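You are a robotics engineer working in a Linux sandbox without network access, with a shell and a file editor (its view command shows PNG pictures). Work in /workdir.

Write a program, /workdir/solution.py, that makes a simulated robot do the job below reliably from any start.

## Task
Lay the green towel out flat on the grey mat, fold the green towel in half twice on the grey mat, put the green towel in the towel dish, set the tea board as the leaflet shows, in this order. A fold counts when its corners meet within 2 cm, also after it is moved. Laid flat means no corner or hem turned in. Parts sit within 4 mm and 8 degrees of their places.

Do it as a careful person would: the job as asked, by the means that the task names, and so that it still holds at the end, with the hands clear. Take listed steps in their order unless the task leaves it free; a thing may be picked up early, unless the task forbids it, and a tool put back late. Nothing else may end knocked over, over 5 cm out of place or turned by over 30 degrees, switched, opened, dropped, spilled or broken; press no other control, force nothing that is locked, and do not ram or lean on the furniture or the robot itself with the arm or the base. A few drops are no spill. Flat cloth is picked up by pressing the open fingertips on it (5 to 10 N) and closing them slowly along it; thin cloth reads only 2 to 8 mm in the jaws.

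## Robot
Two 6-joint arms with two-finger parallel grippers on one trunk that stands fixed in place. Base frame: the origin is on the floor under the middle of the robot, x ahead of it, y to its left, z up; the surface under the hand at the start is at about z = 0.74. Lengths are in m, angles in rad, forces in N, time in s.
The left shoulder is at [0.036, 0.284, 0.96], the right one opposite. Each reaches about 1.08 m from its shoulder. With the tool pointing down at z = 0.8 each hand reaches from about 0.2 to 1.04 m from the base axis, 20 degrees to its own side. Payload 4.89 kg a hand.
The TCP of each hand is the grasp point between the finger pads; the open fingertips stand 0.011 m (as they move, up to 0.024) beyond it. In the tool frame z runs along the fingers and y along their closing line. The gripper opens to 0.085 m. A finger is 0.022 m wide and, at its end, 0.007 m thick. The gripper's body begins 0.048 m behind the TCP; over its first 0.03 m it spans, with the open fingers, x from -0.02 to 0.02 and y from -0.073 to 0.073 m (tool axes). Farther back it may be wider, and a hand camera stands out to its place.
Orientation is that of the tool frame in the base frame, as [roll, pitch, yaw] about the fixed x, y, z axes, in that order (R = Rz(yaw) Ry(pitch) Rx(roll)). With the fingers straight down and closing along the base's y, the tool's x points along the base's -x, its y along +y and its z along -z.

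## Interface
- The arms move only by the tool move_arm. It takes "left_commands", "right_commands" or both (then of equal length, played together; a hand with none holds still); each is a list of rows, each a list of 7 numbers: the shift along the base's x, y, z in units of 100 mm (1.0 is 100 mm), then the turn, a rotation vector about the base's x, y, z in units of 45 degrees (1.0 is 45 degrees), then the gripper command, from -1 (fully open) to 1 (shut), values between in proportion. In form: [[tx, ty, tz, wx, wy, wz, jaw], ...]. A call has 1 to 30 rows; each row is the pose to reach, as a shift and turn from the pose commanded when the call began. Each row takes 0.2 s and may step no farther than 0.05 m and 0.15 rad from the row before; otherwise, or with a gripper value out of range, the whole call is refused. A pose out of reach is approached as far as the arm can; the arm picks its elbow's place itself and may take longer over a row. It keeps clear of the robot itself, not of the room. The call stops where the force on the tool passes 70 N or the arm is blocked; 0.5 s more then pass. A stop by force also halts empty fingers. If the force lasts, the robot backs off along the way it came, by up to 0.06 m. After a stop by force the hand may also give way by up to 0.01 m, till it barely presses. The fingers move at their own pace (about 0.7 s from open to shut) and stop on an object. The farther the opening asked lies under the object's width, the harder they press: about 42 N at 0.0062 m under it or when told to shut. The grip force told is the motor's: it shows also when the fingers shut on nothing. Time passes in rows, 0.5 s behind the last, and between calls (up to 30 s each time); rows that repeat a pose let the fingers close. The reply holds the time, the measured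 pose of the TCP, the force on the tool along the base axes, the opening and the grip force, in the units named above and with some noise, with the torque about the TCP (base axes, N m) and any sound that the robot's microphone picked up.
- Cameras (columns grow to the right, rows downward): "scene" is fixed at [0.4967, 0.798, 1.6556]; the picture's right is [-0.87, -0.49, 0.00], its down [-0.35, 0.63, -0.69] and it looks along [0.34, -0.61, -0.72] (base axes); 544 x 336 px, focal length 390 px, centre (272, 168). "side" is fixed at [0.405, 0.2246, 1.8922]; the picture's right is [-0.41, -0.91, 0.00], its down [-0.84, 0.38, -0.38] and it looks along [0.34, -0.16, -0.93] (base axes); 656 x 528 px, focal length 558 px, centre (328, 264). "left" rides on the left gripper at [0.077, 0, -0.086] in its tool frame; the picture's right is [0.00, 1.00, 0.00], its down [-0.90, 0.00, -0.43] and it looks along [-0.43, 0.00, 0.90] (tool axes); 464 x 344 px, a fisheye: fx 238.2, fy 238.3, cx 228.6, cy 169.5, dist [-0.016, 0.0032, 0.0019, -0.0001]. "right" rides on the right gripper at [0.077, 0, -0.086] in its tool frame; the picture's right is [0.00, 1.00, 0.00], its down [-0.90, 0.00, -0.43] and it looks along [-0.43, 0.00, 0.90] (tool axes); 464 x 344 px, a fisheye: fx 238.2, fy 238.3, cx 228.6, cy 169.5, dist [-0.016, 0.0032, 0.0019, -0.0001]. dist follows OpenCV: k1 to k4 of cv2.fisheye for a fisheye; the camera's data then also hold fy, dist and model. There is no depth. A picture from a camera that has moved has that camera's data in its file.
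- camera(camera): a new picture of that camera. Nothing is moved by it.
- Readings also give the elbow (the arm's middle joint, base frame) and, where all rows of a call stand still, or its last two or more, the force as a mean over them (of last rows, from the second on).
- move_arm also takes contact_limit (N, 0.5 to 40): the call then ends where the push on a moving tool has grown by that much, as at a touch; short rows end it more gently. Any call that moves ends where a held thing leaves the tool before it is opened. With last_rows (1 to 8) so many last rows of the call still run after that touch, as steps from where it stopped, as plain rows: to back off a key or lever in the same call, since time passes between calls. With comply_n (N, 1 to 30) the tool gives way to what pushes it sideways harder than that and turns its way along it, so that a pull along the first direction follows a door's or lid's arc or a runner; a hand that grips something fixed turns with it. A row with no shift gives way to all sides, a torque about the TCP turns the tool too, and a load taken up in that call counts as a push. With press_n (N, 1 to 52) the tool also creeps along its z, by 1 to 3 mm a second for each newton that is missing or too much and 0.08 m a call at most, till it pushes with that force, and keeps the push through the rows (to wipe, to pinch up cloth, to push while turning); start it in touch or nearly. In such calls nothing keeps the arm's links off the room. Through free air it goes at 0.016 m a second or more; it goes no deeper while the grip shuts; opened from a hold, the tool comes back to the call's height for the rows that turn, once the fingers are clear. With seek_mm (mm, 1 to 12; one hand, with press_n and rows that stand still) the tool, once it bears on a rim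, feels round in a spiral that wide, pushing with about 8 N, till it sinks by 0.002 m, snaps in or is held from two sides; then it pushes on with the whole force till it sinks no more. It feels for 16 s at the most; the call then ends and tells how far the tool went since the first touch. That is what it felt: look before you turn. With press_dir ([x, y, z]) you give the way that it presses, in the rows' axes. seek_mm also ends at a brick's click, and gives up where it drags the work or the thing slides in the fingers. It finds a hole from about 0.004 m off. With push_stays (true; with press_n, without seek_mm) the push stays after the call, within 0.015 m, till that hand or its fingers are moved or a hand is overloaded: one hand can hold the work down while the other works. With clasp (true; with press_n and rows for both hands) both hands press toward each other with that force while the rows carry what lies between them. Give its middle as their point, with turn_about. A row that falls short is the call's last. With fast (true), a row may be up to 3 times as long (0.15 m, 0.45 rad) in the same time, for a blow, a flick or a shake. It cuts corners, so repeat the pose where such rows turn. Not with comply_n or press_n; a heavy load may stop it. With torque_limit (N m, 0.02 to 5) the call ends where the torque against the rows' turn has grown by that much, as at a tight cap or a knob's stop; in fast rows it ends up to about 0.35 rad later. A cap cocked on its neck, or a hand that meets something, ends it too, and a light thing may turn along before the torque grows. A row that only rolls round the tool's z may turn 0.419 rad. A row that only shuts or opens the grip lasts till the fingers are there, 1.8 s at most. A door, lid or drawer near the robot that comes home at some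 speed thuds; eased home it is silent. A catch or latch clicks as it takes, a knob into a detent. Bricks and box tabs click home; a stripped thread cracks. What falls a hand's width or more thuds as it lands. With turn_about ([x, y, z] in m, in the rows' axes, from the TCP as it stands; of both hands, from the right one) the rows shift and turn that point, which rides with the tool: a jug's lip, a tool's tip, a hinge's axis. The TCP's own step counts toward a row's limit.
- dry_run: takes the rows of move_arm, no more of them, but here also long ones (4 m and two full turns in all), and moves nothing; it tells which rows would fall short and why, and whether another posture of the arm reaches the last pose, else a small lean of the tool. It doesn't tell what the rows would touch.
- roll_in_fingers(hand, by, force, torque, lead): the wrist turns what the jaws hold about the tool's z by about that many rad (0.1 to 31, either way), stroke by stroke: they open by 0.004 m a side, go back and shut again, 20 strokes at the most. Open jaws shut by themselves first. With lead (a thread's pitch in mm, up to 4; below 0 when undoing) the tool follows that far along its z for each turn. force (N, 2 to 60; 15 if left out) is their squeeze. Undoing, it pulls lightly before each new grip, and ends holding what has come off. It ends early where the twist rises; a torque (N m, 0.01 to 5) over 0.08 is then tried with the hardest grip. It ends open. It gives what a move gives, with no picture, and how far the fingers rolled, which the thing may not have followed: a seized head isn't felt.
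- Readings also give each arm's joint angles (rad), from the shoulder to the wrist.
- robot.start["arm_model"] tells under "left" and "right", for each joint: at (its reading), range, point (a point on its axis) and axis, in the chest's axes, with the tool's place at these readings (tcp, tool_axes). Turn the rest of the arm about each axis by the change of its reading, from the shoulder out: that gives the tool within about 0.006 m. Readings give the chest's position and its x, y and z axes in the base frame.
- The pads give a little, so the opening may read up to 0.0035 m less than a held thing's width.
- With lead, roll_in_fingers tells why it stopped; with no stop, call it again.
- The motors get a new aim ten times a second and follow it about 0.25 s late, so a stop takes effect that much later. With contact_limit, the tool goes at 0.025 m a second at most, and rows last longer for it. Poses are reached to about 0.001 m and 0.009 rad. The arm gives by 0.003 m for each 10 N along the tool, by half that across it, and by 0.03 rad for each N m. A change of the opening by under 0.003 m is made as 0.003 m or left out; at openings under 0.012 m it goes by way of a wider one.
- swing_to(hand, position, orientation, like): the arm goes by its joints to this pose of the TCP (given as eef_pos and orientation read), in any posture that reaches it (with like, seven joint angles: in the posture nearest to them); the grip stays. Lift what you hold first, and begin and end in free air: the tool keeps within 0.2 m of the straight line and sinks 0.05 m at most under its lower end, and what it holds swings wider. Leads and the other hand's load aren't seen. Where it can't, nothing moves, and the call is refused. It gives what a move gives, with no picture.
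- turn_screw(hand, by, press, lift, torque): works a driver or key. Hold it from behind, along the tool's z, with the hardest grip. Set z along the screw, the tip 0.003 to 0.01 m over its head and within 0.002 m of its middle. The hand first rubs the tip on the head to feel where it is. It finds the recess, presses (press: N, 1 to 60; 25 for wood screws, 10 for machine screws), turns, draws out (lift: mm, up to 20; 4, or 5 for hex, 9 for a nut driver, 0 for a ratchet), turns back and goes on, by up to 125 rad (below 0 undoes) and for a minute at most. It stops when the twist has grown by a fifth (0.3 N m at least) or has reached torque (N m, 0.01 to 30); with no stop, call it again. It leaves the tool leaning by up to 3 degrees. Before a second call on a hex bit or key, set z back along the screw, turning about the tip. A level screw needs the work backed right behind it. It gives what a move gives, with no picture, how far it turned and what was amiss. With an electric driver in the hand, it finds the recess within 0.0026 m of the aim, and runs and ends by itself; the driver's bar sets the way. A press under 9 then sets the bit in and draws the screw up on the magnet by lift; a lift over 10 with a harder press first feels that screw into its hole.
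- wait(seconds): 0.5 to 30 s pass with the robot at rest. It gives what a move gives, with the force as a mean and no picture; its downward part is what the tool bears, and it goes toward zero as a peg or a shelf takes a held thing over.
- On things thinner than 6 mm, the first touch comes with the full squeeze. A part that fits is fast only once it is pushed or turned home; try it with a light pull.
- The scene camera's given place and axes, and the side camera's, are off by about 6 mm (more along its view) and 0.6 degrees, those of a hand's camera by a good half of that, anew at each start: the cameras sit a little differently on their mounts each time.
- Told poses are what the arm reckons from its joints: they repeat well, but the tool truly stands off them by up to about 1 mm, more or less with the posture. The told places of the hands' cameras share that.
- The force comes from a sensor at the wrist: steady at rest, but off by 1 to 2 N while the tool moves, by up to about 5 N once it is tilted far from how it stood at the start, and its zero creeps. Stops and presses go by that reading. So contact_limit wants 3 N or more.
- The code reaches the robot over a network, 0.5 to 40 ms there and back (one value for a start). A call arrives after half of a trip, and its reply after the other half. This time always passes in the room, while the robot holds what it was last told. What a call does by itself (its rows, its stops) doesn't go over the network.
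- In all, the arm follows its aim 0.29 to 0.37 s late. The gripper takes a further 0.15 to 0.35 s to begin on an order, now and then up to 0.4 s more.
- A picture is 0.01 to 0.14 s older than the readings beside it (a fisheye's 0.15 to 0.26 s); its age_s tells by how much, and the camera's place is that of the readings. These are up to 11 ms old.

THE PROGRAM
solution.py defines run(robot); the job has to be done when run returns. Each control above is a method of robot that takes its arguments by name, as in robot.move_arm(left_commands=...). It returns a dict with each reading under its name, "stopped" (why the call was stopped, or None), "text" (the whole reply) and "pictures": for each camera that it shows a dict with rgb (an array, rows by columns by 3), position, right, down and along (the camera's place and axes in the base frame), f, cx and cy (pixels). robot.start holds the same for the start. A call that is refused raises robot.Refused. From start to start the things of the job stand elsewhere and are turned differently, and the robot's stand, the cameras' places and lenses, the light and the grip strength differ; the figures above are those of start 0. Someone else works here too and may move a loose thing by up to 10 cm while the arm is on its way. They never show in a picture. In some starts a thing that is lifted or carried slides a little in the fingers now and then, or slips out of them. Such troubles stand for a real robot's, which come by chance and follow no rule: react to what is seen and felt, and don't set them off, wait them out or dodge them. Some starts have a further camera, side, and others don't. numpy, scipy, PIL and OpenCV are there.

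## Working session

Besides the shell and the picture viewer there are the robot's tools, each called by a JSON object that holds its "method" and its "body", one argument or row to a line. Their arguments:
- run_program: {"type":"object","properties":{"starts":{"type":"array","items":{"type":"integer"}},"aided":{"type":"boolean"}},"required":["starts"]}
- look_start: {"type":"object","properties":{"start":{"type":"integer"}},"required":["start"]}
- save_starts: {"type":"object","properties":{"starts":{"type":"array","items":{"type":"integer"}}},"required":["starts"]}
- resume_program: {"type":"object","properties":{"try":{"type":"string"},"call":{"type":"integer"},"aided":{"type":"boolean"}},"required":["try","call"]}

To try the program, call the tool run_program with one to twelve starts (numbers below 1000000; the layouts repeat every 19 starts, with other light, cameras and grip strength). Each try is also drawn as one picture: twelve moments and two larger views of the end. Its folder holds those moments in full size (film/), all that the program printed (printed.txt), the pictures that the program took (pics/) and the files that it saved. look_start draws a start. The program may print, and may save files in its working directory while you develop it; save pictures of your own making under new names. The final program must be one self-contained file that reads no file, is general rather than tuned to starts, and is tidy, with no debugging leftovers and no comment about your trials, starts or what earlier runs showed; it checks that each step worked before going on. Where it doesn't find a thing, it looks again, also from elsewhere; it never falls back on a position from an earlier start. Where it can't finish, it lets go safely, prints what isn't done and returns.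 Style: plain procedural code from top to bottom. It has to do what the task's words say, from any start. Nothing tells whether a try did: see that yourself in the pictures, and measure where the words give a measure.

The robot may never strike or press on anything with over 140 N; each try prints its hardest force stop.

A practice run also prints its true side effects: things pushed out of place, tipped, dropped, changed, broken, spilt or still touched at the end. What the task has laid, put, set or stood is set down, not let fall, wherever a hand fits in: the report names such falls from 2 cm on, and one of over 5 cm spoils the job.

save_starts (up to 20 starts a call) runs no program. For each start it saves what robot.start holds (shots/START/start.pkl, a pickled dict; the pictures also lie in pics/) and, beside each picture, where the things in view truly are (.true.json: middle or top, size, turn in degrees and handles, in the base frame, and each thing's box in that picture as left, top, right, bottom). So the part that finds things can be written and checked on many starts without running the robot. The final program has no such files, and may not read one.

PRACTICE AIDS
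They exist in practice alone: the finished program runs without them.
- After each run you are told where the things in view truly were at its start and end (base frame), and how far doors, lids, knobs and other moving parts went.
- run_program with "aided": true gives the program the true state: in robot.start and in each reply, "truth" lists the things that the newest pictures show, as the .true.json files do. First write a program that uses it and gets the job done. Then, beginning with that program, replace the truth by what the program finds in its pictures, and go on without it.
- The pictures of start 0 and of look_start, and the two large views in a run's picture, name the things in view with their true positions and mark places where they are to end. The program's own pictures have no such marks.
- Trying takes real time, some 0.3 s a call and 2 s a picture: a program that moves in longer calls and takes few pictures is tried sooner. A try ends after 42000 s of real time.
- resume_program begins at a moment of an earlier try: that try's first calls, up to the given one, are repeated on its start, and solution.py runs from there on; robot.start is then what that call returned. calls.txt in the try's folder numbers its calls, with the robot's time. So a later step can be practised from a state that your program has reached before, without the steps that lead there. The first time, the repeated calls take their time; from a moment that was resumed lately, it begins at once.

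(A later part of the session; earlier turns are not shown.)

```bash
cd /workdir && cat dev/see.py
```

```text
def plan_view(pic, centre, half, z, res=0.001):
    """The picture laid onto the plane z: columns run along x and rows along y, from centre - half."""
    ticks = np.arange(-half, half, res)
    X, Y = np.meshgrid(centre[0] + ticks, centre[1] + ticks)
    uv = project(pic, np.stack([X, Y, np.full_like(X, z)], -1)).astype(np.float32)
    return cv2.remap(pic["rgb"].astype(np.float32), uv[..., 0], uv[..., 1], cv2.INTER_LINEAR)


def sample(image, uv):
    """The image's values at these pixel places; zero outside it."""
    at = [uv[..., 1], uv[..., 0]]
    if image.ndim == 2:
        return ndimage.map_coordinates(image.astype(np.float32), at, order=1)
    return np.stack([sample(image[..., k], uv) for k in range(3)], -1)


def balanced(view):
    """Colours relative to the pale table top, which makes up the brightest part of a plan view."""
    light = view.sum(-1)
    low, high = np.percentile(light[light > 30], [85, 97])
    return view / np.median(view[(light >= low) & (light <= high)], 0)


def find_rectangle(mask, centre, half, res, size, yaws):
    """Middle, yaw and fit (up to 1) of the rectangle of that size that the mask fills best while it leaves its rim free."""
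    reach = int((np.hypot(*size) / 2 + 0.02) / res)
    X, Y = np.meshgrid(*[np.arange(-reach, reach + 1) * res] * 2)
    best = (None, 0.0, -1.0)
    for yaw in yaws:
        out = np.maximum(abs(X * np.cos(yaw) + Y * np.sin(yaw)) - size[0] / 2, abs(Y * np.cos(yaw) - X * np.sin(yaw)) - size[1] / 2)
        parts = ((out < 0, 0.5), ((out < 0) & (out > -0.014), 0.5), ((out >= 0) & (out < 0.014), -0.7))
        kernel = sum(part * weight / part.sum() for part, weight in parts)
        _, fit, _, at = cv2.minMaxLoc(cv2.filter2D(mask.astype(np.float32), -1, kernel, borderType=cv2.BORDER_CONSTANT))
        if fit > best[2]:
            best = (V(*(np.array(at) * res + centre[:2] - half), 0), yaw, fit)
    return best


def find_mat(pic, centre):
    r, g, b = np.moveaxis(balanced(plan_view(pic, centre, 0.55, TOP, 0.004)), -1, 0)
    grey = (g > 0.3) & (g < 0.8) & (b > 0.97 * r) & (b < 1.35 * r) & (abs(g - r) < 0.12 * g)
    middle, yaw, fit = find_rectangle(grey, centre, 0.55, 0.004, (MAT, MAT), np.arange(-0.2, 0.21, 0.04))
    log("mat", middle, yaw, fit)
    return (middle, yaw) if fit > 0.4 else None


def find_dish(pic, centre):
    r, g, b = np.moveaxis(balanced(plan_view(pic, centre, 0.3, TOP + 0.017, 0.002)), -1, 0)
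    wood = (r > 1.12 * g) & (r < 2.4 * g) & (b < 1.1 * g) & (g < 0.42)
    middle, yaw, fit = find_rectangle(wood, centre, 0.3, 0.002, (DISH, DISH), np.arange(-0.78, 0.78, 0.03))
    log("dish", middle, yaw, fit)
    return (middle, yaw) if fit > 0.45 else None


def find_board(pic, centre):
    r, g, b = np.moveaxis(balanced(plan_view(pic, centre, 0.3, TOP + 0.017, 0.002)), -1, 0)
    wood = (r > 1.1 * g) & (b < 0.78 * g) & (g > 0.35)
    middle, yaw, fit = find_rectangle(wood, centre, 0.3, 0.002, BOARD, np.arange(0, np.pi, 0.04))
    log("board", middle, yaw, fit)
    return (middle, yaw) if fit > 0.4 else None


def mat_edges(pic, middle, yaw, search):
    """Pixels on the mat's four edges, with the number of the edge that each lies on."""
    found = []
    across = np.arange(-search, search, 0.0005)
    for k in range(4):
        out = flat(yaw + k * np.pi / 2)
        points = (lifted(middle, TOP) + np.linspace(-0.19, 0.19, 40)[:, None, None] * np.cross(UP, out)
                  + (MAT / 2 + across)[:, None] * out)
        pixels = project(pic, points)
        for uv, rgb in zip(pixels, sample(pic["rgb"], pixels)):
            light = rgb.mean(1)
            dark, pale = rgb[:8].mean(0) + 1, rgb[-8:].mean(0) + 1
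            ratio = dark / pale
            if 0.45 < ratio.mean() < 0.8 and np.ptp(ratio) < 0.12 and light.min() > 0.85 * dark.mean() > 30:
                i = np.argmax(ndimage.gaussian_filter1d(light, 3, order=1))
                if 8 < i < len(across) - 9:
                    found.append((*uv[i], k))
    return np.array(found).reshape(-1, 3)


def corrected(pic, fix):
    """The picture with its camera shifted and turned on its mount."""
    right, down, along = Rot.from_rotvec(fix[3:6]).as_matrix() @ axes(pic)
    return dict(pic, position=pic["position"] + fix[:3] @ axes(pic), right=right, down=down, along=along)


def calibrate(pics, middle, yaw):
    """How a hand's camera sits on its mount and where the mat lies, from views of the mat's edges."""
    x = np.r_[np.zeros(6), middle[:2], yaw, MAT / 2]
    for search in (0.022, 0.012):
        edges = [mat_edges(corrected(pic, x), x[6:8], x[8], search) for pic in pics]

        def errors(x):
            out = [x[:3] / 0.003, x[3:6] / 0.006, [(x[9] - MAT / 2) / 0.001]]
            for pic, e in zip(pics, edges):
                points = on_plane(corrected(pic, x), e[:, :2], TOP)
                normal = np.stack([np.cos(x[8] + e[:, 2] * np.pi / 2), np.sin(x[8] + e[:, 2] * np.pi / 2)], 1)
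                far = np.linalg.norm(points - pic["position"], axis=1)
                out.append((((points[:, :2] - x[6:8]) * normal).sum(1) - x[9]) / (0.002 * far))
            return np.concatenate(out)

        x = optimize.least_squares(errors, x, loss="cauchy", x_scale=0.003).x
    log("calibrated", (x[:6] * 1000).round(1), x[6:].round(4), [len(e) for e in edges], np.median(abs(errors(x))).round(2))
    return x[:6], V(x[6], x[7], 0), x[8]


def greenness(rgb):
    r, g, b = np.moveaxis(np.asarray(rgb, np.float32), -1, 0)
    return np.minimum(g - r, g - b) / (g + r + 8)


def towel_mask(pic, centre, half, z):
    """The largest green patch of a plan view."""
    mask = greenness(cv2.GaussianBlur(plan_view(pic, centre, half, z), (0, 0), 1.2)) > 0.015
    labels, count = ndimage.label(ndimage.binary_opening(mask, np.ones((3, 3))))
    sizes = np.bincount(labels.ravel())[1:]
    return ndimage.binary_fill_holes(labels == 1 + np.argmax(sizes)) if count and sizes.max() > 4000 else None


def outline(pic, centre, z=TOP + 0.002, half=0.36):
    """The towel's outline on the table as points 1 mm apart, anticlockwise."""
    mask = towel_mask(pic, centre, half, z)
    if mask is None:
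        return None
    c = cv2.findContours(mask.astype(np.uint8), cv2.RETR_EXTERNAL, cv2.CHAIN_APPROX_NONE)[0][0][:, 0].astype(float)
    if cv2.contourArea(c.astype(np.float32), True) < 0:
        c = c[::-1]
    c = np.mean([np.roll(c, k, 0) for k in range(-2, 3)], 0)
    s = np.r_[0, np.cumsum(np.linalg.norm(np.roll(c, -1, 0) - c, axis=1))]
    c = np.stack([np.interp(np.arange(0, s[-1]), s[:-1], c[:, k], period=s[-1]) for k in (0, 1)], 1)
    return c * 0.001 + np.asarray(centre)[:2] - half


def line(points):
    """Middle and direction (from the first to the last point) of a straight line through the points."""
    m = points.mean(0)
    d = np.linalg.svd(points - m, full_matrices=False)[2][0]
    return m, d * np.sign(d @ (points[-1] - points[0]))


def meet(a, b):
    t = np.linalg.solve(np.c_[a[1], -b[1]], b[0] - a[0])
    return a[0] + a[1] * t[0]


def vertices(rim, arm=45):
    """Outward corners of an outline: place, the directions of both sides away from it, and their angle."""
    a, b = rim - np.roll(rim, 14, 0), np.roll(rim, -14, 0) - rim
    bend = np.arctan2(a[:, 0] * b[:, 1] - a[:, 1] * b[:, 0], (a * b).sum(1))
    peak = np.max([np.roll(bend, k) for k in range(-14, 15)], 0)
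    out = []
    for i in np.flatnonzero((bend == peak) & (bend > 0.5)):
        before, after = (line(rim[(i + k * np.arange(8, arm)) % len(rim)]) for k in (-1, 1))
        opening = np.arccos(np.clip(before[1] @ after[1], -1, 1))
        p = meet(before, after) if 0.3 < opening < 2.6 else rim[i]
        out.append(dict(p=lifted(p), before=lifted(before[1]), after=lifted(after[1]), angle=opening))
    return out


def box(rim):
    """Corners of the rectangle that fits an outline: near right, far right, far left, near left."""
    yaw = np.radians((cv2.minAreaRect((rim * 1000).astype(np.float32))[2] + 45) % 90 - 45)
    sides = []
    for k in range(4):
        out = flat(yaw + (k - 1) * np.pi / 2)[:2]
        depth, along = rim @ out, rim @ [-out[1], out[0]]
        near = (depth > depth.max() - 0.03) & (along > along.min() + 0.025) & (along < along.max() - 0.025)
        sides.append((out * (np.median(depth[near]) if near.any() else depth.max()), V(-out[1], out[0])))
    return np.array([lifted(meet(sides[k - 1], sides[k])) for k in range(4)])


def extremes(rim):
    """The outline's own four corners, in the order of box."""
    corners = box(rim)
    ahead = angle(corners[1] - corners[0])
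    return np.array([lifted(rim[np.argmax(rim @ flat(ahead + (k - 1.5) * np.pi / 2)[:2])]) for k in range(4)])


def hanging_tip(pics, top):
    """The lowest tip of the towel that hangs from top: the lowest part of the space that is green in all views."""
    ticks = np.arange(-0.15, 0.15, 0.004)
    grid = top + np.stack(np.meshgrid(ticks, ticks, -np.arange(0.04, 0.5, 0.004), indexing="ij"), -1)
    solid = np.ones(grid.shape[:3], bool)
    core = solid.copy()
    for pic in pics:
        rgb = cv2.GaussianBlur(pic["rgb"].astype(np.float32), (0, 0), 0.8)
        r, g, b = np.moveaxis(rgb / np.median((rgb + 1) / (rgb[..., 1:2] + 1), (0, 1)), -1, 0)
        faint = np.minimum(2 * g - r - b, 2 * np.minimum(g - r, g - b) + 0.05 * g) > 0.05 * g + 0.25
        sure = ndimage.binary_opening(faint & (2 * g - r - b > 0.25 * g + 1), np.ones((3, 3)))
        faint = ndimage.binary_dilation(ndimage.binary_closing(faint, np.ones((5, 5))), iterations=2)
        core[core] = sample(sure, project(pic, grid[core])) > 0.5
        solid[solid] = sample(faint, project(pic, grid[solid])) > 0.4
    labels, count = ndimage.label(core, np.ones((3, 3, 3)))
    sizes = np.bincount(labels.ravel())[1:]
    if not count or sizes.max() < 100:
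        return None
    core = np.isin(labels, 1 + np.flatnonzero(sizes > 0.1 * sizes.max()))
    points = grid[ndimage.binary_dilation(core, np.ones((3, 3, 3)), 12, solid)]
    low = points[np.argsort(points[:, 2])[:3]].mean(0)
    return lifted(points[(points[:, 2] < low[2] + 0.011) & (np.linalg.norm(points - low, axis=1) < 0.03)].mean(0), low[2])


def hem_lines(pic, place, ahead):
    """How far ahead of that place the towel ends, and how wide a strip of its lower layer is bare there."""
    along, steps = np.linspace(-0.04, 0.04, 81), np.arange(-0.036, 0.014, 0.0002)

    def profile(offset, slope):
        points = lifted(place, TOP + 0.001) + along[:, None, None] * np.cross(UP, ahead) + (offset + steps + slope * along[:, None])[..., None] * ahead
        return sample(pic["rgb"], project(pic, points)) + 1

    def strongest(strength, offset):
        found = [(s.max(), steps[s.argmax()] + offset, slope) for slope in np.arange(-0.12, 0.125, 0.01) for s in [strength(profile(offset, slope))]]
        return max(found)

    _, end, slope = strongest(lambda rgb: -ndimage.gaussian_filter1d(greenness(rgb).mean(0), 5, order=1), 0.006)
    _, end, slope = strongest(lambda rgb: -ndimage.gaussian_filter1d(greenness(rgb).mean(0), 4, order=1), end)
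    contrast, upper, slant = strongest(lambda rgb: ndimage.gaussian_filter1d(np.log(rgb.sum(-1)).mean(0), 3, order=2) * (steps < -0.003) * (steps > -0.028), end)
    log("   hem end %.4f slope %.2f bare %.4f slant %.2f contrast %.1f" % (end, slope, end - upper, slant - slope, contrast * 1e4))
    return end, (end - upper if contrast > 0.0018 else 0.0), slant - slope
```

```bash
cd /workdir && cat dev/fl.py
```

```text
def on_mat(x, y, z=0.0):
    """A place given from the mat's middle, with its height over the mat."""
    return S["mat"] + [x, y, TOP + z]


def survey(name=""):
    """The left hand's view of the whole mat."""
    go("left", above("left", 0.86), (on_mat(-0.11, 0, 0.35), point(0, 0.1), 0.085), hold=2)
    return shot("left", name)


def park_right():
    return [above("right", 0.86), (on_mat(-0.27, -0.36, 0.22), point(0.8, 0.3))]


def locate_mat():
    """Finds the mat, and learns from its edges how both hand cameras sit on their mounts."""
    move(left=above("left", 1.09), right=above("right", 1.12))
    for y in (0.35, 0.1, 0.6):
        go("left", (V(0.72, y, 1.09), point(0, 0.12), 0.085), hold=2)
        pics = [shot("left", "cal")]
        found = find_mat(pics[0], V(0.8, y))
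        if found:
            break
    else:
        raise Trouble("the grey mat was not found")
    S["mat"] = found[0]
    for side in (-1, 1):
        go("left", (on_mat(-0.04, -0.05 * side, 0.22), tool(side * 1.5)), hold=2)
        pics.append(shot("left", "cal"))
    S["fix"]["left"], S["mat"], yaw = calibrate(pics, *found)
    go("left", (on_mat(-0.3, 0.15, 0.38), point(-0.1, 0.5)))
    pics = []
    for x, y, z, spin in ((-0.17, -0.16, 0.33, 0.7), (-0.14, -0.15, 0.2, 2.2), (-0.1, -0.2, 0.2, -0.8)):
        go("right", tips("right", on_mat(x, y, z), spin, 0.085, level=0), hold=2)
        pics.append(shot("right", "cal"))
    S["fix"]["right"] = calibrate(pics, S["mat"], yaw)[0]
    board = find_board(pics[-1], on_mat(-0.1, -0.3))
    S["edge"] = S["mat"][1] - MAT / 2 + 0.015
    if board:
        S["edge"] = max(S["edge"], board[0][1] + abs(V(np.sin(board[1]), np.cos(board[1]))) @ BOARD / 2 + 0.03)
    S["front"] = S["mat"][0] - 0.243
    S["lane"] = max(min(S["mat"][1] - 0.03, 0.4), S["edge"] - 0.008 + TOWEL / 2)


def pressing(force):
    return dict(press_n=force, press_dir=[0, 0, -1])


def stand(jobs, opening, force=7, height=0.08):
    """The open fingertips are set down and levelled till both press. A job is their middle, closing direction and the tool's axes."""
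    rise = dict.fromkeys(jobs, 0.0)

    def aim(h, height=0.0):
        middle, out, R = jobs[h]
        R = turn(np.cross(UP, out), rise[h] / (opening + 0.007)) @ R
        behind = lifted(R[:, 2]) * max(0, height - 0.01) / R[2, 2]
        return over(lifted(middle, TOP + height) + behind, R, opening), R, opening

    move(**{h: [aim(h, height), aim(h, 0.025)] for h in jobs}, hold=3)
    free = {h: wrench(h) for h in jobs}
    move(**{h: [aim(h, 0.01), aim(h, 0.003)] for h in jobs}, contact_limit=6)
    for _ in range(6):
        move(**{h: (None, aim(h)[1]) for h in jobs}, hold=3, **pressing(force))
        push = {h: (wrench(h)[0] - free[h][0])[2] for h in jobs}
        share = {h: (free[h][1] - wrench(h)[1]) @ np.cross(UP, jobs[h][1]) / max(2, push[h]) / (opening / 2 + 0.0035) for h in jobs}
        log("   share", *["%s %.2f F%.1f rise%.1f z%.4f lean%.2f" % (h[0], share[h], push[h], rise[h] * 1000, fingertips(h)[2], np.arccos(-pose(h)[1][2, 2])) for h in jobs])
        if all(push[h] > 0.65 * force and abs(share[h]) < 0.55 for h in jobs):
            break
        for h in jobs:
            rise[h] -= 0.0006 * np.clip(share[h], -1, 1) * (push[h] > 0.5 * force)


def gather(hands, opening, force=7, lift=0.03, advance=None):
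    """The fingertips close slowly while they press, at first advancing, and lift the ridge of cloth that rises between them."""
    move(**{h: [(pose(h)[0] + (advance[h] * min(1, (opening - w) / 0.02) if advance else 0), None, w)
                for w in np.linspace(opening, 0, int(opening / 0.004) + 1)[1:]] for h in hands}, hold=2, **pressing(force))
    move(**{h: above(h, pose(h)[0][2] + lift) for h in hands})
    log("RESULT", {h[0]: width(h) for h in hands})


def pinch(jobs, opening, force=7, lift=0.03):
    stand(jobs, opening, force)
    gather(list(jobs), opening, force, lift)


def grip(h, middle, out, yaw, least=0.0, spare=0.02):
    """A job for pinch, with the fingers as upright as the reach allows; at its limit they are turned a little, to stay level."""
    toward = np.sign(np.sin(2 * (heading(h, middle) - yaw)))
    for skew in np.arange(0, 0.55, 0.05):
        R = upright(h, lifted(middle, TOP), yaw + toward * skew, spare=spare, least=least)
        if abs(R[2, 1]) < 1e-6:
            break
    return middle, turn(UP, toward * skew) @ out, R


def holds(h):
    return width(h) > 0.0005


def lift_heap():
    """The right hand pinches the towel just inside its rim, where it lies beside the mat."""
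    place = on_mat(0.1, -0.55)
    go("right", above("right", 1.1), (lifted(place, 1.1) + [-0.1, 0.06, 0], tool(0, 0.25), 0.085), hold=2)
    for attempt in range(9):
        mask = towel_mask(shot("right", "heap"), place, 0.25, TOP + 0.01)
        if mask is None:
            raise Trouble("the green towel was not found")
        inner = np.argwhere(ndimage.distance_transform_edt(mask) > 30 + 3 * attempt)[:, ::-1] * 0.001 + place[:2] - 0.25
        found = lifted(inner[np.argmin(inner @ flat(-0.45)[:2])], TOP)
        moved, place = np.linalg.norm(found - place), found
        log("heap", found, moved)
        lean = 0.15
        while lean < 0.5 and (links("right", place, point(-1.1, lean))["end"][1] < S["mat"][1] - 0.66):
            lean += 0.03
        R = point(-1.1, lean)
        while lean < 0.7 and not feasible("right", over(place, R, 0.04), R, 0.03):
            lean += 0.03
            R = point(-0.6, lean)
        if moved < 0.03 and pose("right")[0][2] < 1.0:
            pinch({"right": (place, R[:, 1], R)}, 0.04, lift=0.1)
            if width("right") > 0.0019:
                return
            go("right", at_height("right", TOP + 0.04), (None, None, 0.04), hold=3)
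        go("right", (place - 0.2 * R[:, 2] + [0, 0.01, 0], R, 0.085), hold=2)
    raise Trouble("the green towel could not be picked up")


def catch_lowest(h, head, lean):
    """The hand takes the lowest tip of the towel that hangs from the other. Gives the length that hung."""
    other = HANDS[h == "left"]
    for attempt in range(4):
        top, pics = fingertips(other), []
        for swing in (-0.5, 0.0, 0.5):
            go(h, (lifted(top, 1.14) - 0.16 * flat(head + swing), point(head + swing, 1.2), 0.07), hold=2 + 12 * (not pics))
            pics.append(shot(h, "hang"))
        tip = hanging_tip(pics, top)
        if tip is None or not holds(other):
            raise Trouble("the towel fell")
        log("TIP", h[0], tip.round(3), "len %.3f" % (top[2] - tip[2]), *([(tip - S["own"][np.argmin(np.linalg.norm(S["own"] - tip, axis=1))]).round(3), "lowest", S["own"][:, 2].min()] if "own" in S else []))
        change = np.clip(top[2] + 1.11 - tip[2], 1.34, 1.55) - top[2]
        if abs(change) > 0.015:
            go(other, at_height(other, pose(other)[0][2] + change), step=0.03)
            if abs(change) > 0.09:
                continue
            tip = tip + fingertips(other) - top
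        aim, slope = tip + 0.008 * UP, lean
        while slope > 1.4 and not feasible(h, aim - 0.1 * unit(point(head, slope)[:, 2] + flat(head)), point(head, slope)):
            slope -= 0.05
        R = point(head, slope)
        go(h, (aim - 0.1 * unit(R[:, 2] + flat(head)), R), (aim - 0.05 * R[:, 2],), (aim - 0.004 * R[:, 2],))
        go(h, (None, None, 0.0)); say("corner")
        if holds(h):
            return fingertips(other)[2] - tip[2]
        snap(h, "missed")
        go(h, (None, None, 0.07), (aim - 0.13 * flat(head),), hold=2)
    raise Trouble("no corner of the hanging towel could be caught")


def hang_from_right():
    go("right", above("right", 1.03), (on_mat(-0.01, -0.45, 0.48), point(0.3, 0.9)),
       (on_mat(-0.07, -0.22, 0.62), point(heading("right", on_mat(-0.07, -0.22)), 1.35)))


def hang_from_left():
    p, R = pose("right")
    high = V(S["mat"][0] - 0.13, 0.6 * S["mat"][1] + 0.01, 1.5)
    move(left=[(lifted(high, 1.3) + [0, 0.04, 0], point(0.0, 1.2, 2.5)), (high, point(0.25, 1.14, 2.85))],
         right=[(p - 0.1 * R[:, 2] - [0, 0.03, 0],), (lifted(high, 1.14) - 0.18 * flat(0.1), point(0.1, 1.2), 0.07)])


def pass_over(keeper):
    """Both hands come level with the towel slack between them, and the other one lets go."""
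    apart = max(0.17, 0.8 * np.linalg.norm(pose("left")[0] - pose("right")[0])) * V(0.15, -0.99, 0)
    if keeper == "left":
        p = on_mat(-0.07, -0.06, 0.5)
        move(left=(p, point(-0.3, 1.5, 1.4)), right=(p + apart, point(0.5, 1.2)))
    else:
        p = on_mat(-0.07, -0.24, 0.58)
        move(left=(p - apart, point(0.0, 1.2, 2.0)), right=(p, point(heading("right", p), 1.35)))
    go(HANDS[keeper == "left"], (None, None, 0.07))
    if keeper == "right":
        p, R = pose("left")
        go("left", (p - 0.1 * R[:, 2],), (on_mat(-0.26, -0.05, 0.4), point(-0.3, 1.2)))


def take_diagonal():
    """Starting from the right hand's hold, the hands take the lowest tip in turn until they hold opposite corners."""
    for _ in range(4):
        catch_lowest("left", -0.3, 2.0)
        pass_over("left")
        hang_from_left()
        if catch_lowest("right", 0.55, 1.7) > 1.17 * TOWEL:
            return
        pass_over("right")
    raise Trouble("the towel did not hang out by a corner")


def cloth_frame(along, normal, bend):
    """The tool's axes when the cloth leaves the jaws along that line, bent by that much from the fingers."""
    t = V(-np.sin(bend), 0, -np.cos(bend))
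    return np.c_[along, normal, np.cross(along, normal)] @ np.c_[t, [0, 1, 0], np.cross(t, [0, 1, 0])].T


def lay_triangle():
    """The towel is laid doubled along its diagonal, its free corners away from the robot; the right hand keeps its corner."""
    (pl, Rl), (pr, Rr) = pose("left"), pose("right")
    span = np.linalg.norm(pl - pr) - 0.01
    along, ahead = flat(1.36), flat(1.36 - np.pi / 2)

    def both(forward, height, pitch, span, rise=0.0):
        p = on_mat(-0.2, -0.22, 0.06 + height) + ahead * forward
        normal = -UP * np.cos(pitch) - ahead * np.sin(pitch)
        return (p + along * span + rise * UP, cloth_frame(-along, -normal, 1.75)), (p, cloth_frame(along, normal, 1.7))

    left, right = both(0.24, 0.26, 0.15, span)
    ways = dict(left=[], right=[])
    for t in (0.25, 0.5, 0.75, 1.0):
        middle = (pl + pr) / 2 * (1 - t) + (left[0] + right[0]) / 2 * t
        half = unit(unit(pl - pr) * (1 - t) + along * t) * span / 2
        ways["left"].append((middle + half, between("left", (pl, Rl, 0), (*left, 0), t)[1]))
        ways["right"].append((middle - half, between("right", (pr, Rr, 0), (*right, 0), t)[1]))
    move(**ways)
    way = [both(*w, span + 0.02, rise) for *w, rise in
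           ((0.24, 0.19, 0.35, 0), (0.17, 0.13, 0.55, 0), (0.02, 0.01, 0.85, 0.03), (0, 0, 0.85, 0.04))]
    move(left=[w[0] for w in way], right=[w[1] for w in way], step=0.03); say("triangle")
    p, R = pose("left")
    go("left", (p - 0.03 * along,), (None, None, 0.05), (None,), (None,), (p - 0.05 * R[:, 2] + 0.06 * UP,))


def take_apex():
    """The left hand pinches the upper one of the triangle's two free corners."""
    for attempt in range(3):
        rim = outline(survey("triangle"), S["mat"])
        if rim is None or not holds("right"):
            break
        apex = max(vertices(rim), key=lambda v: v["p"] @ flat(1.36 - np.pi / 2))
        hem = -apex["before"]
        inward = np.cross(UP, hem)
        middle = apex["p"] - hem * (0.018 + 0.008 * attempt) + inward * (0.031 + 0.004 * attempt)
        yaw = angle(hem) if hem[1] > -0.3 else angle(-hem)
        pinch({"left": grip("left", middle, inward, yaw)}, 0.04)
        if holds("left"):
            return
    raise Trouble("the towel's free corner could not be pinched")


def lay_sheet():
    """The towel, held by two neighbouring corners, is set down at its far hem and laid toward the robot.

    The held hem is let go beyond the table's edge, where it hangs out straight.
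    """
    far = V(S["front"] + TOWEL - 0.04, S["lane"] - TOWEL / 2 + 0.03, TOP)

    def both(back, height, span):
        t = np.clip((0.3 - height) / 0.28, 0, 1)
        p = far + [-back, 0, height]
        return {"left": (p + [0, span, 0.004 * t], tool(np.pi / 2, 0.35 + 0.3 * t)),
                "right": (p + [0.01 * t, 0, 0], point(0.68, 1.3 - 0.6 * min(1, 1.3 * t), -2.05 + 0.45 * t))}

    def apart():
        return np.linalg.norm((pose("left")[0] - pose("right")[0])[:2])

    move(**{h: [above(h, 1.0), w] for h, w in both(0.05, 0.35, min(TOWEL - 0.06, apart())).items()})
    go("left", (pose("left")[0] + [0, 0.06, 0],), contact_limit=3.5, step=0.02); say("stretched")
    span = apart() - 0.006
    log("span", span, far)
    move(**both(0, 0.325, span), step=0.02, hold=7)
    snap("left", "sheet")
    way = [both(back, height, span) for back, height in ((0.005, 0.295), (0.11, 0.19), (0.21, 0.09), (0.275, 0.04), (0.318, 0.005))]
    move(**{h: [w[h] for w in way] for h in HANDS}, step=0.025); say("laid")
    snap("left", "laid")
    move(**{h: (None, None, 0.04) for h in HANDS}, hold=4)
    move(**{h: [(pose(h)[0] - 0.05 * pose(h)[1][:, 2],)] for h in HANDS}, step=0.015)
    move(left=above("left", 0.95), right=park_right())


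def walk_on():
    """Tugs at the two far corners in turn draw the towel onto the mat and smooth it."""
    goals = {k: V(S["mat"][0] + 0.128, S["lane"] + side * TOWEL / 2, 0) for k, side in ((1, -1), (2, 1))}
    for _ in range(14):
        rim = outline(survey("walk"), S["mat"])
        tops = extremes(rim)
        lag = {k: goals[k][0] - tops[k][0] for k in goals}
        k = max(lag, key=lag.get)
        if lag[k] < 0.009:
            break
        drift = (goals[1] + goals[2] - tops[1] - tops[2])[1] / 2
        stroke = min(lag[k] + 0.004, lag[k] - lag[3 - k] + 0.032, 0.065)
        side = 2 * k - 3
        way = V(stroke, side * 0.25 * stroke + np.clip(drift, -0.25 * stroke, 0.25 * stroke), 0)
        log("   walk", k, "lag %.3f %.3f" % (lag[1], lag[2]), "hem %.3f" % np.linalg.norm(tops[1] - tops[2]), way.round(3))
        tug(tops[k] - [0.03, side * 0.043, 0], way)
    return rim


def tug(start, way, force=11, opening=0.04):
    """The left hand's parted fingertips press on the cloth and slide it along."""
    down = dict(press_n=force, press_dir=[0, 0, -1])
    R = upright("left", lifted(start + way, TOP), 0.0, spare=0.02)
    go("left", *[resting(lifted(start, TOP + z), R, opening) for z in (0.07, 0.015)], hold=1)
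    go("left", resting(lifted(start, TOP + 0.003), R, opening), step=0.008)
    go("left", (None,), hold=2, **down)
    go("left", (pose("left")[0] + way,), step=min(0.01, np.linalg.norm(way) / 2.9), hold=1, **down)


def flaws(rim, corners):
    """Lengths of the two sides, and how far the outline keeps from the worst corner of its rectangle."""
    blunt = max(np.linalg.norm(rim - c[:2], axis=1).min() for c in corners)
    return np.linalg.norm(corners[1] - corners[0]), np.linalg.norm(corners[3] - corners[0]), blunt
```

```bash
cd /workdir && cat dev/f5.py dev/e11.py dev/e20.py; cat dev/off.py; cat dev/stub.py dev/fake.py
```

```text
def fold_one(corners):
    """Both hands lift the towel by its middle line and lay it down doubled, with the crease toward the robot."""
    ends = {"right": (corners[0] + corners[1]) / 2, "left": (corners[2] + corners[3]) / 2}
    across = unit(ends["left"] - ends["right"])
    ahead = np.cross(across, UP)
    ends = {h: ends[h] + 0.016 * k * across for h, k in zip(HANDS, (-1, 1))}
    pinch({h: grip(h, ends[h], ahead, angle(-across)) for h in HANDS}, 0.04)
    if not all(map(holds, HANDS)):
        raise Trouble("the towel's middle line could not be pinched")
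    half = np.linalg.norm(ends["left"] - ends["right"]) / 2

    def both(way, opening=0.0):
        return {h: [tips(h, V(S["mat"][0] + x, S["lane"] + k * half, TOP + z), -np.pi / 2, opening) for x, z in way]
                for h, k in zip(HANDS, (1, -1))}

    move(**both([(-0.03, 0.12), (0.0, 0.175), (0.035, 0.17)]), step=0.03, hold=4)
    snap("left", "hung")
    move(**both([(0.03, 0.152), (-0.065, 0.122), (-0.115, 0.075), (-0.16, 0.025), (-0.178, 0.008)]), step=0.025, hold=1)
    snap("left", "placed")
    move(**both([(-0.188, 0.009)], 0.022), hold=3)
    move(left=above("left", 0.86), right=above("right", 0.86))
    go("right", *park_right())


def bare_margin(corners):
    """The upper layer is drawn toward the crease until a strip of the lower one is bare. Gives the middle of the lower hem."""
    across = unit(corners[3] + corners[2] - corners[1] - corners[0])
    ahead = np.cross(across, UP)
    hem, crease = (corners[1] + corners[2]) / 2, (corners[0] + corners[3]) / 2
    for attempt in range(6):
        view = turn(UP, angle(ahead) + 0.6) @ tool(np.pi, 0.45, np.pi)
        go("left", above("left", 0.84), (lifted(hem, TOP + 0.08) - 0.02 * ahead, view, 0.085), (lifted(hem, TOP + 0.04) - 0.02 * ahead,), hold=2)
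        end, bare, slant = hem_lines(shot("left", "margin"), hem, ahead)
        hem = hem + end * ahead
        if bare > 0.0082:
            return hem
        go("left", above("left", 0.84))
        tug(crease + 0.028 * ahead, (bare - 0.0108) * ahead, force=7 + attempt, opening=0.07)
    raise Trouble("the lower layer's hem could not be bared")


def fold_two(corners, hem):
    """The hands pinch the middle of the crease and of the lower hem, and turn the hanging towel by a quarter.

    They draw it over the table's edge, which combs its layers together, back onto the mat.
    """
    across = unit(corners[3] + corners[2] - corners[1] - corners[0])
    ahead = np.cross(across, UP)
    ends = {"left": hem, "right": (corners[0] + corners[3]) / 2 + 0.011 * ahead}
    jobs = {"left": (hem, across, tool(angle(ahead), -0.5, angle(ahead))), "right": grip("right", ends["right"], across, angle(ahead), spare=0.014)}
    go("left", (lifted(hem, TOP + 0.14) + 0.02 * ahead + 0.03 * across, tool(angle(ahead), -0.25, angle(ahead)), 0.04))
    go("right", resting(lifted(ends["right"], TOP + 0.075) - 0.03 * ahead - 0.1 * across, jobs["right"][2], 0.04))
    stand({"right": jobs["right"]}, 0.04, height=0.05)
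    stand({"left": jobs["left"]}, 0.04)
    move(left=(None,), right=(None,), hold=2, **pressing(7))
    snap("left", "stood")
    gather(HANDS, 0.04)
    snap("left", "lifted")
    if not all(map(holds, HANDS)):
        raise Trouble("the folded towel's middle line could not be pinched")
    half, middle = np.linalg.norm(ends["left"] - ends["right"]) / 2 - 0.001, (ends["left"] + ends["right"]) / 2

    def both(way, opening=0.0):
        return {"left": [resting(lifted(p, TOP + z) + half * flat(yaw), turn([0, 1, 0], tilt) @ tool(yaw, -0.5, yaw), opening) for p, z, yaw, tilt in way],
                "right": [tips("right", lifted(p, TOP + z) - half * flat(yaw), yaw, opening) for p, z, yaw, _ in way]}

    def at(*way):
        return [(V(S["mat"][0] + x, S["edge"] + 0.012 + half, 0), z, np.pi / 2, tilt) for x, z, tilt in way]

    goal = at((-0.13, 0, 0))[0][0]
    move(**both([(middle + (goal - middle) * shift, z, angle(ahead) * (1 - t) + np.pi / 2 * t, 0) for shift, z, t in
                 ((0.1, 0.075, 0), (0.5, 0.125, 0.1), (0.9, 0.175, 0.3), (1, 0.175, 0.5), (1, 0.175, 0.75), (1, 0.175, 1))]), step=0.03, spin=0.1)
    move(**both(at((-0.29, 0.17, 0), (-0.3, 0.1, 0))), step=0.04, hold=2)
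    snap("left", "hung")
    tilt = 0.45 * (which() % 2)
    move(**both(at((-0.19, 0.095, 0), (-0.115, 0.055, tilt / 2), (-0.065, 0.018, tilt), (-0.05, 0.008, tilt))), step=0.025, hold=1)
    snap("left", "placed")
    move(**both(at((-0.04, 0.01, tilt)), 0.024), hold=4)
    move(left=above("left", 0.86), right=above("right", 0.86))
    go("right", *park_right())


def carry(corners, dish):
    """Each hand straddles a near corner of the folded towel. They set its crease down at the dish's far side and lay it in."""
    across = unit(corners[3] - corners[0])
    ahead = np.cross(across, UP)
    sides = {"left": 1, "right": -1}
    inward = {h: unit(ahead - k * across) for h, k in sides.items()}
    ends = {"left": corners[3] + 0.028 * inward["left"], "right": corners[0] + 0.026 * inward["right"]}
    for h in ("right", "left"):
        stand({h: grip(h, ends[h], np.cross(UP, inward[h]), angle(inward[h]), spare=0.012)}, 0.084)
        gather([h], 0.084, lift=0.004, advance={h: 0.005 * inward[h]})
        ends[h] = ends[h] + 0.005 * inward[h]
        if h == "right":
            go(h, resting(lifted(ends[h], TOP + 0.008), tool(angle(inward[h]), 0.25, np.pi / 2)))
    snap("left", "lifted")
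    if not all(map(holds, HANDS)):
        raise Trouble("the folded towel could not be pinched")
    middle = (corners[0] + corners[3]) / 2 + 0.022 * ahead
    held = {h: turn(UP, -angle(ahead)) @ (ends[h] - middle) for h in HANDS}

    def both(way, opening=0.0):
        return {h: [tips(h, lifted(p, TOP + z) + held[h], -k * np.pi / 4, opening, level=0.3, least=0.2) for p, z in way] for h, k in sides.items()}

    def at(*way):
        return [(dish + [x, 0, 0], z) for x, z in way]

    move(**both([(middle + 0.06 * ahead, 0.1), (middle + 0.11 * ahead, 0.175)] + at((0.075, 0.175), (0.075, 0.14))), step=0.025, hold=2)
    snap("left", "carried")
    move(**both(at((0.065, 0.12), (0.01, 0.07), (-0.04, 0.022), (-0.06, 0.008))), step=0.018, hold=1)
    snap("left", "dish_placed")
    move(**{h: (None, None, 0.035) for h in HANDS}, hold=4)
    move(left=above("left", 0.86), right=above("right", 0.86))
    go("right", *park_right())
    go("left", (lifted(dish, 0.94) + [-0.03, 0.04, 0], tool(0, 0.35, -0.3), 0.085), hold=2)
    snap("left", "dish")

def run(robot):
    begin(robot)
    try:
        locate_mat()
        lift_heap()
        hang_from_right()
        take_diagonal()
        lay_triangle()
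        take_apex()
        lay_sheet()
        rim = walk_on()
        c = box(rim)
        a, b, blunt = flaws(rim, c)
        log("FLAT %.3f %.3f blunt %.3f" % (a, b, blunt), (c.mean(0) - S["mat"]).round(3), angle(c[1] - c[0]).round(2))
        if min(a, b) < 0.295 or blunt > 0.025: return
        fold_one(c)
        rim = outline(survey("one"), S["mat"]); c = box(rim); log("ONE", np.round(flaws(rim, c), 3), c[:, :2].round(3).tolist())
        hem = bare_margin(c)
        rim = outline(survey("staggered"), S["mat"]); c = box(rim); log("STAG", np.round(flaws(rim, c), 3))
        fold_two(c, hem)
        go("left", (on_mat(0, -0.3, 0.28), tool(0, 0.3, -0.2)), hold=2)
        dish = find_dish(shot("left", "dishlook"), on_mat(0.05, -0.3))[0]
        rim = outline(survey("two"), S["mat"]); c = box(rim); log("TWO", np.round(flaws(rim, c), 3))
        if max(flaws(rim, c)) > 0.19: return
        carry(c, dish)
    except Trouble as e:
        log("TROUBLE", e); print("trouble", e)

def run(robot):
    begin(robot)
    locate_mat()
    def look(p, R, name):
        go("right", (p, R, 0.085), hold=2); return shot("right", name)
    go("right", above("right", 1.0))
    look(on_mat(-0.06, -0.5, 0.27), tool(0, -0.2), "over")
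    p = shot("right", "x")
    things = {t["name"] + str(i): V(*t["centre"]) for i, t in enumerate(p["truth"]) if any(w in t["name"] for w in ("tea", "cup"))}
    look(on_mat(-0.06, -0.33, 0.2), tool(0, -0.2), "over2")
    look(on_mat(-0.06, -0.6, 0.2), tool(0, -0.2), "over3")
    for n, c in things.items():
        look(lifted(c, 0.875) + [0.06, 0, 0], tool(0, -0.1), "top_" + n.replace(" ", "_"))
    if which() in (0, 6):
        for n, c in things.items():
            if "cup" in n and n != max(k for k in things if "cup" in k): continue
            for head in (-1.2, -0.3):
                R = point(head, 0.5)
                go("right", above("right", 0.9))
                look(lifted(c, 0.9) - 0.06 * flat(head), R, "x")
                look(lifted(c, 0.84) - 0.05 * flat(head), R, "side_" + n.replace(" ", "_"))
    go("right", above("right", 0.95))
    look(on_mat(0.1, -0.42, 0.2), point(0, 0.85), "leaflet")
import sys, pickle, glob, json
sys.path.insert(0,'/workdir'); sys.path.insert(0,'/workdir/dev')
from lib import *
from montage import montage
class FR: pass
def load_start(i):
    r=FR(); r.start=pickle.load(open(f'/workdir/shots/{i}/start.pkl','rb')); begin(r); return r.start
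def tri(obs):
    A=np.zeros((3,3)); b=np.zeros(3)
    for pic,uv in obs:
        d=rays(pic,uv); M=np.eye(3)-np.outer(d,d); A+=M; b+=M@pic['position']
    return np.linalg.solve(A,b)
def L(f): return pickle.load(open(f,'rb'))
def bgr(p): return np.ascontiguousarray(p['rgb'][...,::-1])
def T(p,name): return [t for t in (p.get('truth') or []) if t['name']==name]
def topview(p,x0,x1,y0,y1,res=0.001,z=0.742):
    X,Y=np.meshgrid(np.arange(x1,x0,-res),np.arange(y1,y0,-res),indexing='ij')
    uv=project(p,np.stack([X,Y,np.full_like(X,z)],-1)).astype(np.float32)
    return cv2.remap(bgr(p),uv[...,0],uv[...,1],cv2.INTER_CUBIC)
def marked(p):
    im=bgr(p).copy()
    for t in T(p,'green towel'):
        for c in t['own_corners']: cv2.circle(im,tuple(project(p,c).astype(int)),4,(0,0,255),1)
    return im
def top(p,my,res=0.001):
    q=dict(p); q['rgb']=marked(p)[...,::-1]
    return topview(q,0.56,1.08,my-0.26,my+0.26,res)
MY={i:0.37 for i in range(19)}; MY.update({6:.27,8:.27,7:.47,12:.47,9:.42,17:.42,16:.32})
log=lambda *a:print(*a)
exec(open('/workdir/dev/see.py').read())
def show(p,my,res=0.0014,half=0.28,z=0.742,cx=0.81):
    """top view (x up, y left) with outline, vertices (yellow) and true corners (red)"""
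    im=topview(p,cx-half,cx+half,my-half,my+half,res,z)
    px=lambda q:(int(round((my+half-q[1])/res)),int(round((cx+half-q[0])/res)))
    try:
        rim=outline(p,(cx,my),z)
        for v in vertices(rim):
            cv2.circle(im,px(v['p']),2,(0,255,255),-1); cv2.putText(im,'%d'%np.degrees(v['angle']),px(v['p']+[.005,-.005,0]),0,0.35,(0,255,255),1)
        cv2.putText(im,'%.3f'%(cv2.contourArea(rim.astype(np.float32))/0.09),(3,im.shape[0]-6),0,0.5,(255,255,255),1)
    except Exception as e: print(e)
    for t in T(p,'green towel'):
        for c in t['own_corners']: cv2.circle(im,px(c),4,(0,0,255) if c[2]<0.752 else (255,0,255),1)
    return im
def crop(p,size=300):
    im=marked(p); t=T(p,'green towel')
    if t:
        uv=project(p,np.array(t[0]['own_corners'])); c=(uv.min(0)+uv.max(0))/2; h=max(60,(uv.max(0)-uv.min(0)).max()*0.7); k=size/2/h
        im=cv2.warpAffine(im,np.array([[k,0,size/2-c[0]*k],[0,k,size/2-c[1]*k]]),(size,size),flags=cv2.INTER_CUBIC)
    return im
def K(run,s,name): return [L(f) for f in sorted(glob.glob(f'/workdir/runs/{run}_start{s}/k*{name}.pkl'))]
import json as _j, glob as _g
_st={"k":0}
_my=truth("grey mat",_fake.start)[0]["top"][1]
def shot(cam,name=""): _st["name"]=name; return name
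def snap(*a): pass
def find_mat(p,c): return V(.81,_my,0),0.0
def find_dish(p,c): return V(.885,_my-.343,0),0.0
def find_board(p,c): return V(.67,.113 if which() in (1,4) else _my-.315,0),1.6
def calibrate(p,m,y): return np.zeros(6),m,y
def towel_mask(pic,c,half,z):
    t=truth("green towel",_fake.start)[0]["centre"]; X,Y=np.meshgrid(*[np.arange(-half,half,.001)]*2)
    return np.hypot(X+c[0]-t[0],Y+c[1]-t[1])<.07
def hanging_tip(pics,top):
    _st["k"]+=1
    return top-[0,0,(.3 if top[1]<_my-.2 and top[0]>.72 else .33 if _st["k"]<4 and _st.get("twice") else .42)]
_st["twice"]=True
def outline(pic, c, **k):
    x,y=.77,_my-.01; way=1
    if pic=="triangle":
        A=V(0.60,_my-0.2); P=[A,A+0.3*flat(1.36-.78)[:2],A+.424*flat(1.36)[:2]]
    elif pic=="walk":
        _st["w"]=_st.get("w",-1)+1; n=_st["w"]; y=S["lane"]; a=min(.94,.82+.05*((n+1)//2)); b=min(.94,.821+.05*(n//2))
        P=[V(.62,y-.158),V(a,y-.158),V(b,y+.158),V(.62,y+.158)]
    else:
        x0,x1,y0,y1={"over":(.55,.81,y-.158,y+.158),"flat":(x-.158,x+.158,y-.158,y+.158),"one":(.607,.771,S["lane"]-.158,S["lane"]+.158),"two":(.615,.778,S["edge"]+.01,S["edge"]+.172)}[pic.replace("staggered","one")]
        P=[V(x0,y0),V(x1,y0),V(x1,y1),V(x0,y1)]
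    n=len(P)
    return np.concatenate([np.linspace(P[i],P[(i+1)%n],int(np.linalg.norm(P[i]-P[(i+1)%n])*1000),endpoint=False) for i in range(n)])
def width(h): return max(0.003,S["now"][h+"_gripper_width"])
_T=Trouble
class Trouble(Exception):
    def __init__(s,*a):
        import traceback; print(a,[f.line[:60] for f in traceback.extract_stack()[2:-2]]); print(open('log.txt').read().split('\n')[-2][:300])
def hem_lines(*a):
    _st["h"]=_st.get("h",0)+1; return 0.0,0.01*(_st["h"]>1),0.0
"""Kinematic stand-in for the robot: runs solution.py offline to catch errors in paths."""
import sys, pickle, json, glob, os, numpy as np
from scipy.spatial.transform import Rotation as Rot
def segd(a,b,c,d):
    t=np.linspace(0,1,9)[:,None]; return np.linalg.norm((a+(b-a)*t)[:,None]-(c+(d-c)*t)[None],axis=-1).min()
class Fake:
    class Refused(Exception): pass
    def __init__(s, i, g, t0=None):
        s.start = pickle.load(open(f'/workdir/shots/{i}/start.pkl','rb')); s.g=g
        th={}
        for f in glob.glob(f'/workdir/shots/{i}/pics/*.true.json'):
            for t in json.load(open(f))['things']: th[(t['name'],str(t.get('centre',t.get('top'))))]=t
        s.start['truth']=list(th.values()); s.now=dict(s.start); s.held=None; s.gap=(9,); s.spare={'left':(9,),'right':(9,)}; s.n=0
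    def caps(s,h,p,R):
        k=s.g['links'](h,p,R); b=np.array([.06,.42 if h=='left' else -.42,.96]); m=k['end']+k['across']*.134
        s.spare[h]=min(s.spare[h],(round(k['spare'],3),s.n))
        o=k['across']*.138
        return [(b+o,k['elbow']+o,.06),(k['elbow']+o,k['elbow'],.06),(k['elbow'],k['end'],.05),(k['end'],m,.05),(m,k['wrist'],.05),(k['wrist'],p-.06*R[:,2],.045),(p-.06*R[:,2],p,.012),(p-.055*R[:,2]-.05*R[:,1],p-.055*R[:,2]+.05*R[:,1],.018),(p-.09*R[:,2],p-.09*R[:,2]+.08*R[:,0],.022)]
    def move_arm(s, **k):
        n=dict(s.now); s.n+=1; P={}
        N=len(k.get('left_commands') or k.get('right_commands'))
        for h in ('left','right'):
            rows=k.get(h+'_commands'); p0=np.array(n[h+'_eef_pos']); R0=Rot.from_euler('xyz',n[h+'_orientation'])
            P[h]=[(p0,R0.as_matrix())]*N
            if rows:
                a=np.array([[0]*7]+rows,float); f=3 if k.get('fast') else 1
                assert len(rows)<=30 and np.linalg.norm(np.diff(a[:,:3],axis=0),axis=1).max()<=0.5*f
                P[h]=[(p0+r[:3]*.1,(Rot.from_rotvec(r[3:6]*np.pi/4)*R0).as_matrix()) for r in a[1:]]
                n[h+'_eef_pos']=P[h][-1][0].round(4).tolist()
                n[h+'_orientation']=Rot.from_matrix(P[h][-1][1]).as_euler('xyz').tolist()
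                n[h+'_gripper_width']=max(0.0015,(1-a[-1,6])*.0425); n['time_s']=s.now['time_s']+.2*len(rows)+.5
                if a[-1,6]>.9 and s.now[h+'_gripper_width']>0.01: s.held=h
        for l,r in zip(P['left'],P['right']):
            A,B=s.caps('left',*l),s.caps('right',*r)
            s.gap=min(s.gap,min((round(segd(a[0],a[1],b[0],b[1])-a[2]-b[2]+0.02*(i>=5 and j>=3),3),s.n,i,j) for i,a in enumerate(A) for j,b in enumerate(B)))
        if s.gap[0]<0.03 and s.gap[1]==s.n:
            import traceback; print('   gap',s.gap,[f.line[:50] for f in traceback.extract_stack()[2:-2]][:2],np.round(l[0],3),np.round(r[0],3))
        if s.gap[0]<0.03: s.gap=(9,)
        if s.held:
            p=np.array(n[s.held+'_eef_pos'])
            for t in n['truth']:
                if t['name']=='green towel': t['own_corners']=(np.array([[0,0,-(.41 if p[2]>1.35 else .16)],[.05,0,-.15],[0,.05,-.1],[0,0,0]])+p).tolist()
        s.now=n; return n
    def camera(s, camera): return s.now
    def wait(s, seconds): return s.now
if __name__=='__main__':
    os.makedirs('/tmp/fake',exist_ok=True); os.chdir('/tmp/fake')
    for i in map(int,sys.argv[1:]):
        if os.path.exists('log.txt'): os.remove('log.txt')
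        g={}; exec(compile(open('/workdir/solution.py').read(),'solution.py','exec'),g); r=Fake(i,g); g['_fake']=r
        if os.path.exists('/workdir/dev/stub.py'): exec(open('/workdir/dev/stub.py').read(),g)
        try: g['run'](r); print(i,'ok',round(r.now['time_s']),'gap',[float(x) for x in r.gap],'spare',{h:[float(x) for x in v] for h,v in r.spare.items()})
        except Exception as e:
            import traceback; print(i,repr(e),[f.line[:70] for f in traceback.extract_tb(e.__traceback__)[1:4]]); print(open('log.txt').read().split('\n')[-2][:300])
```

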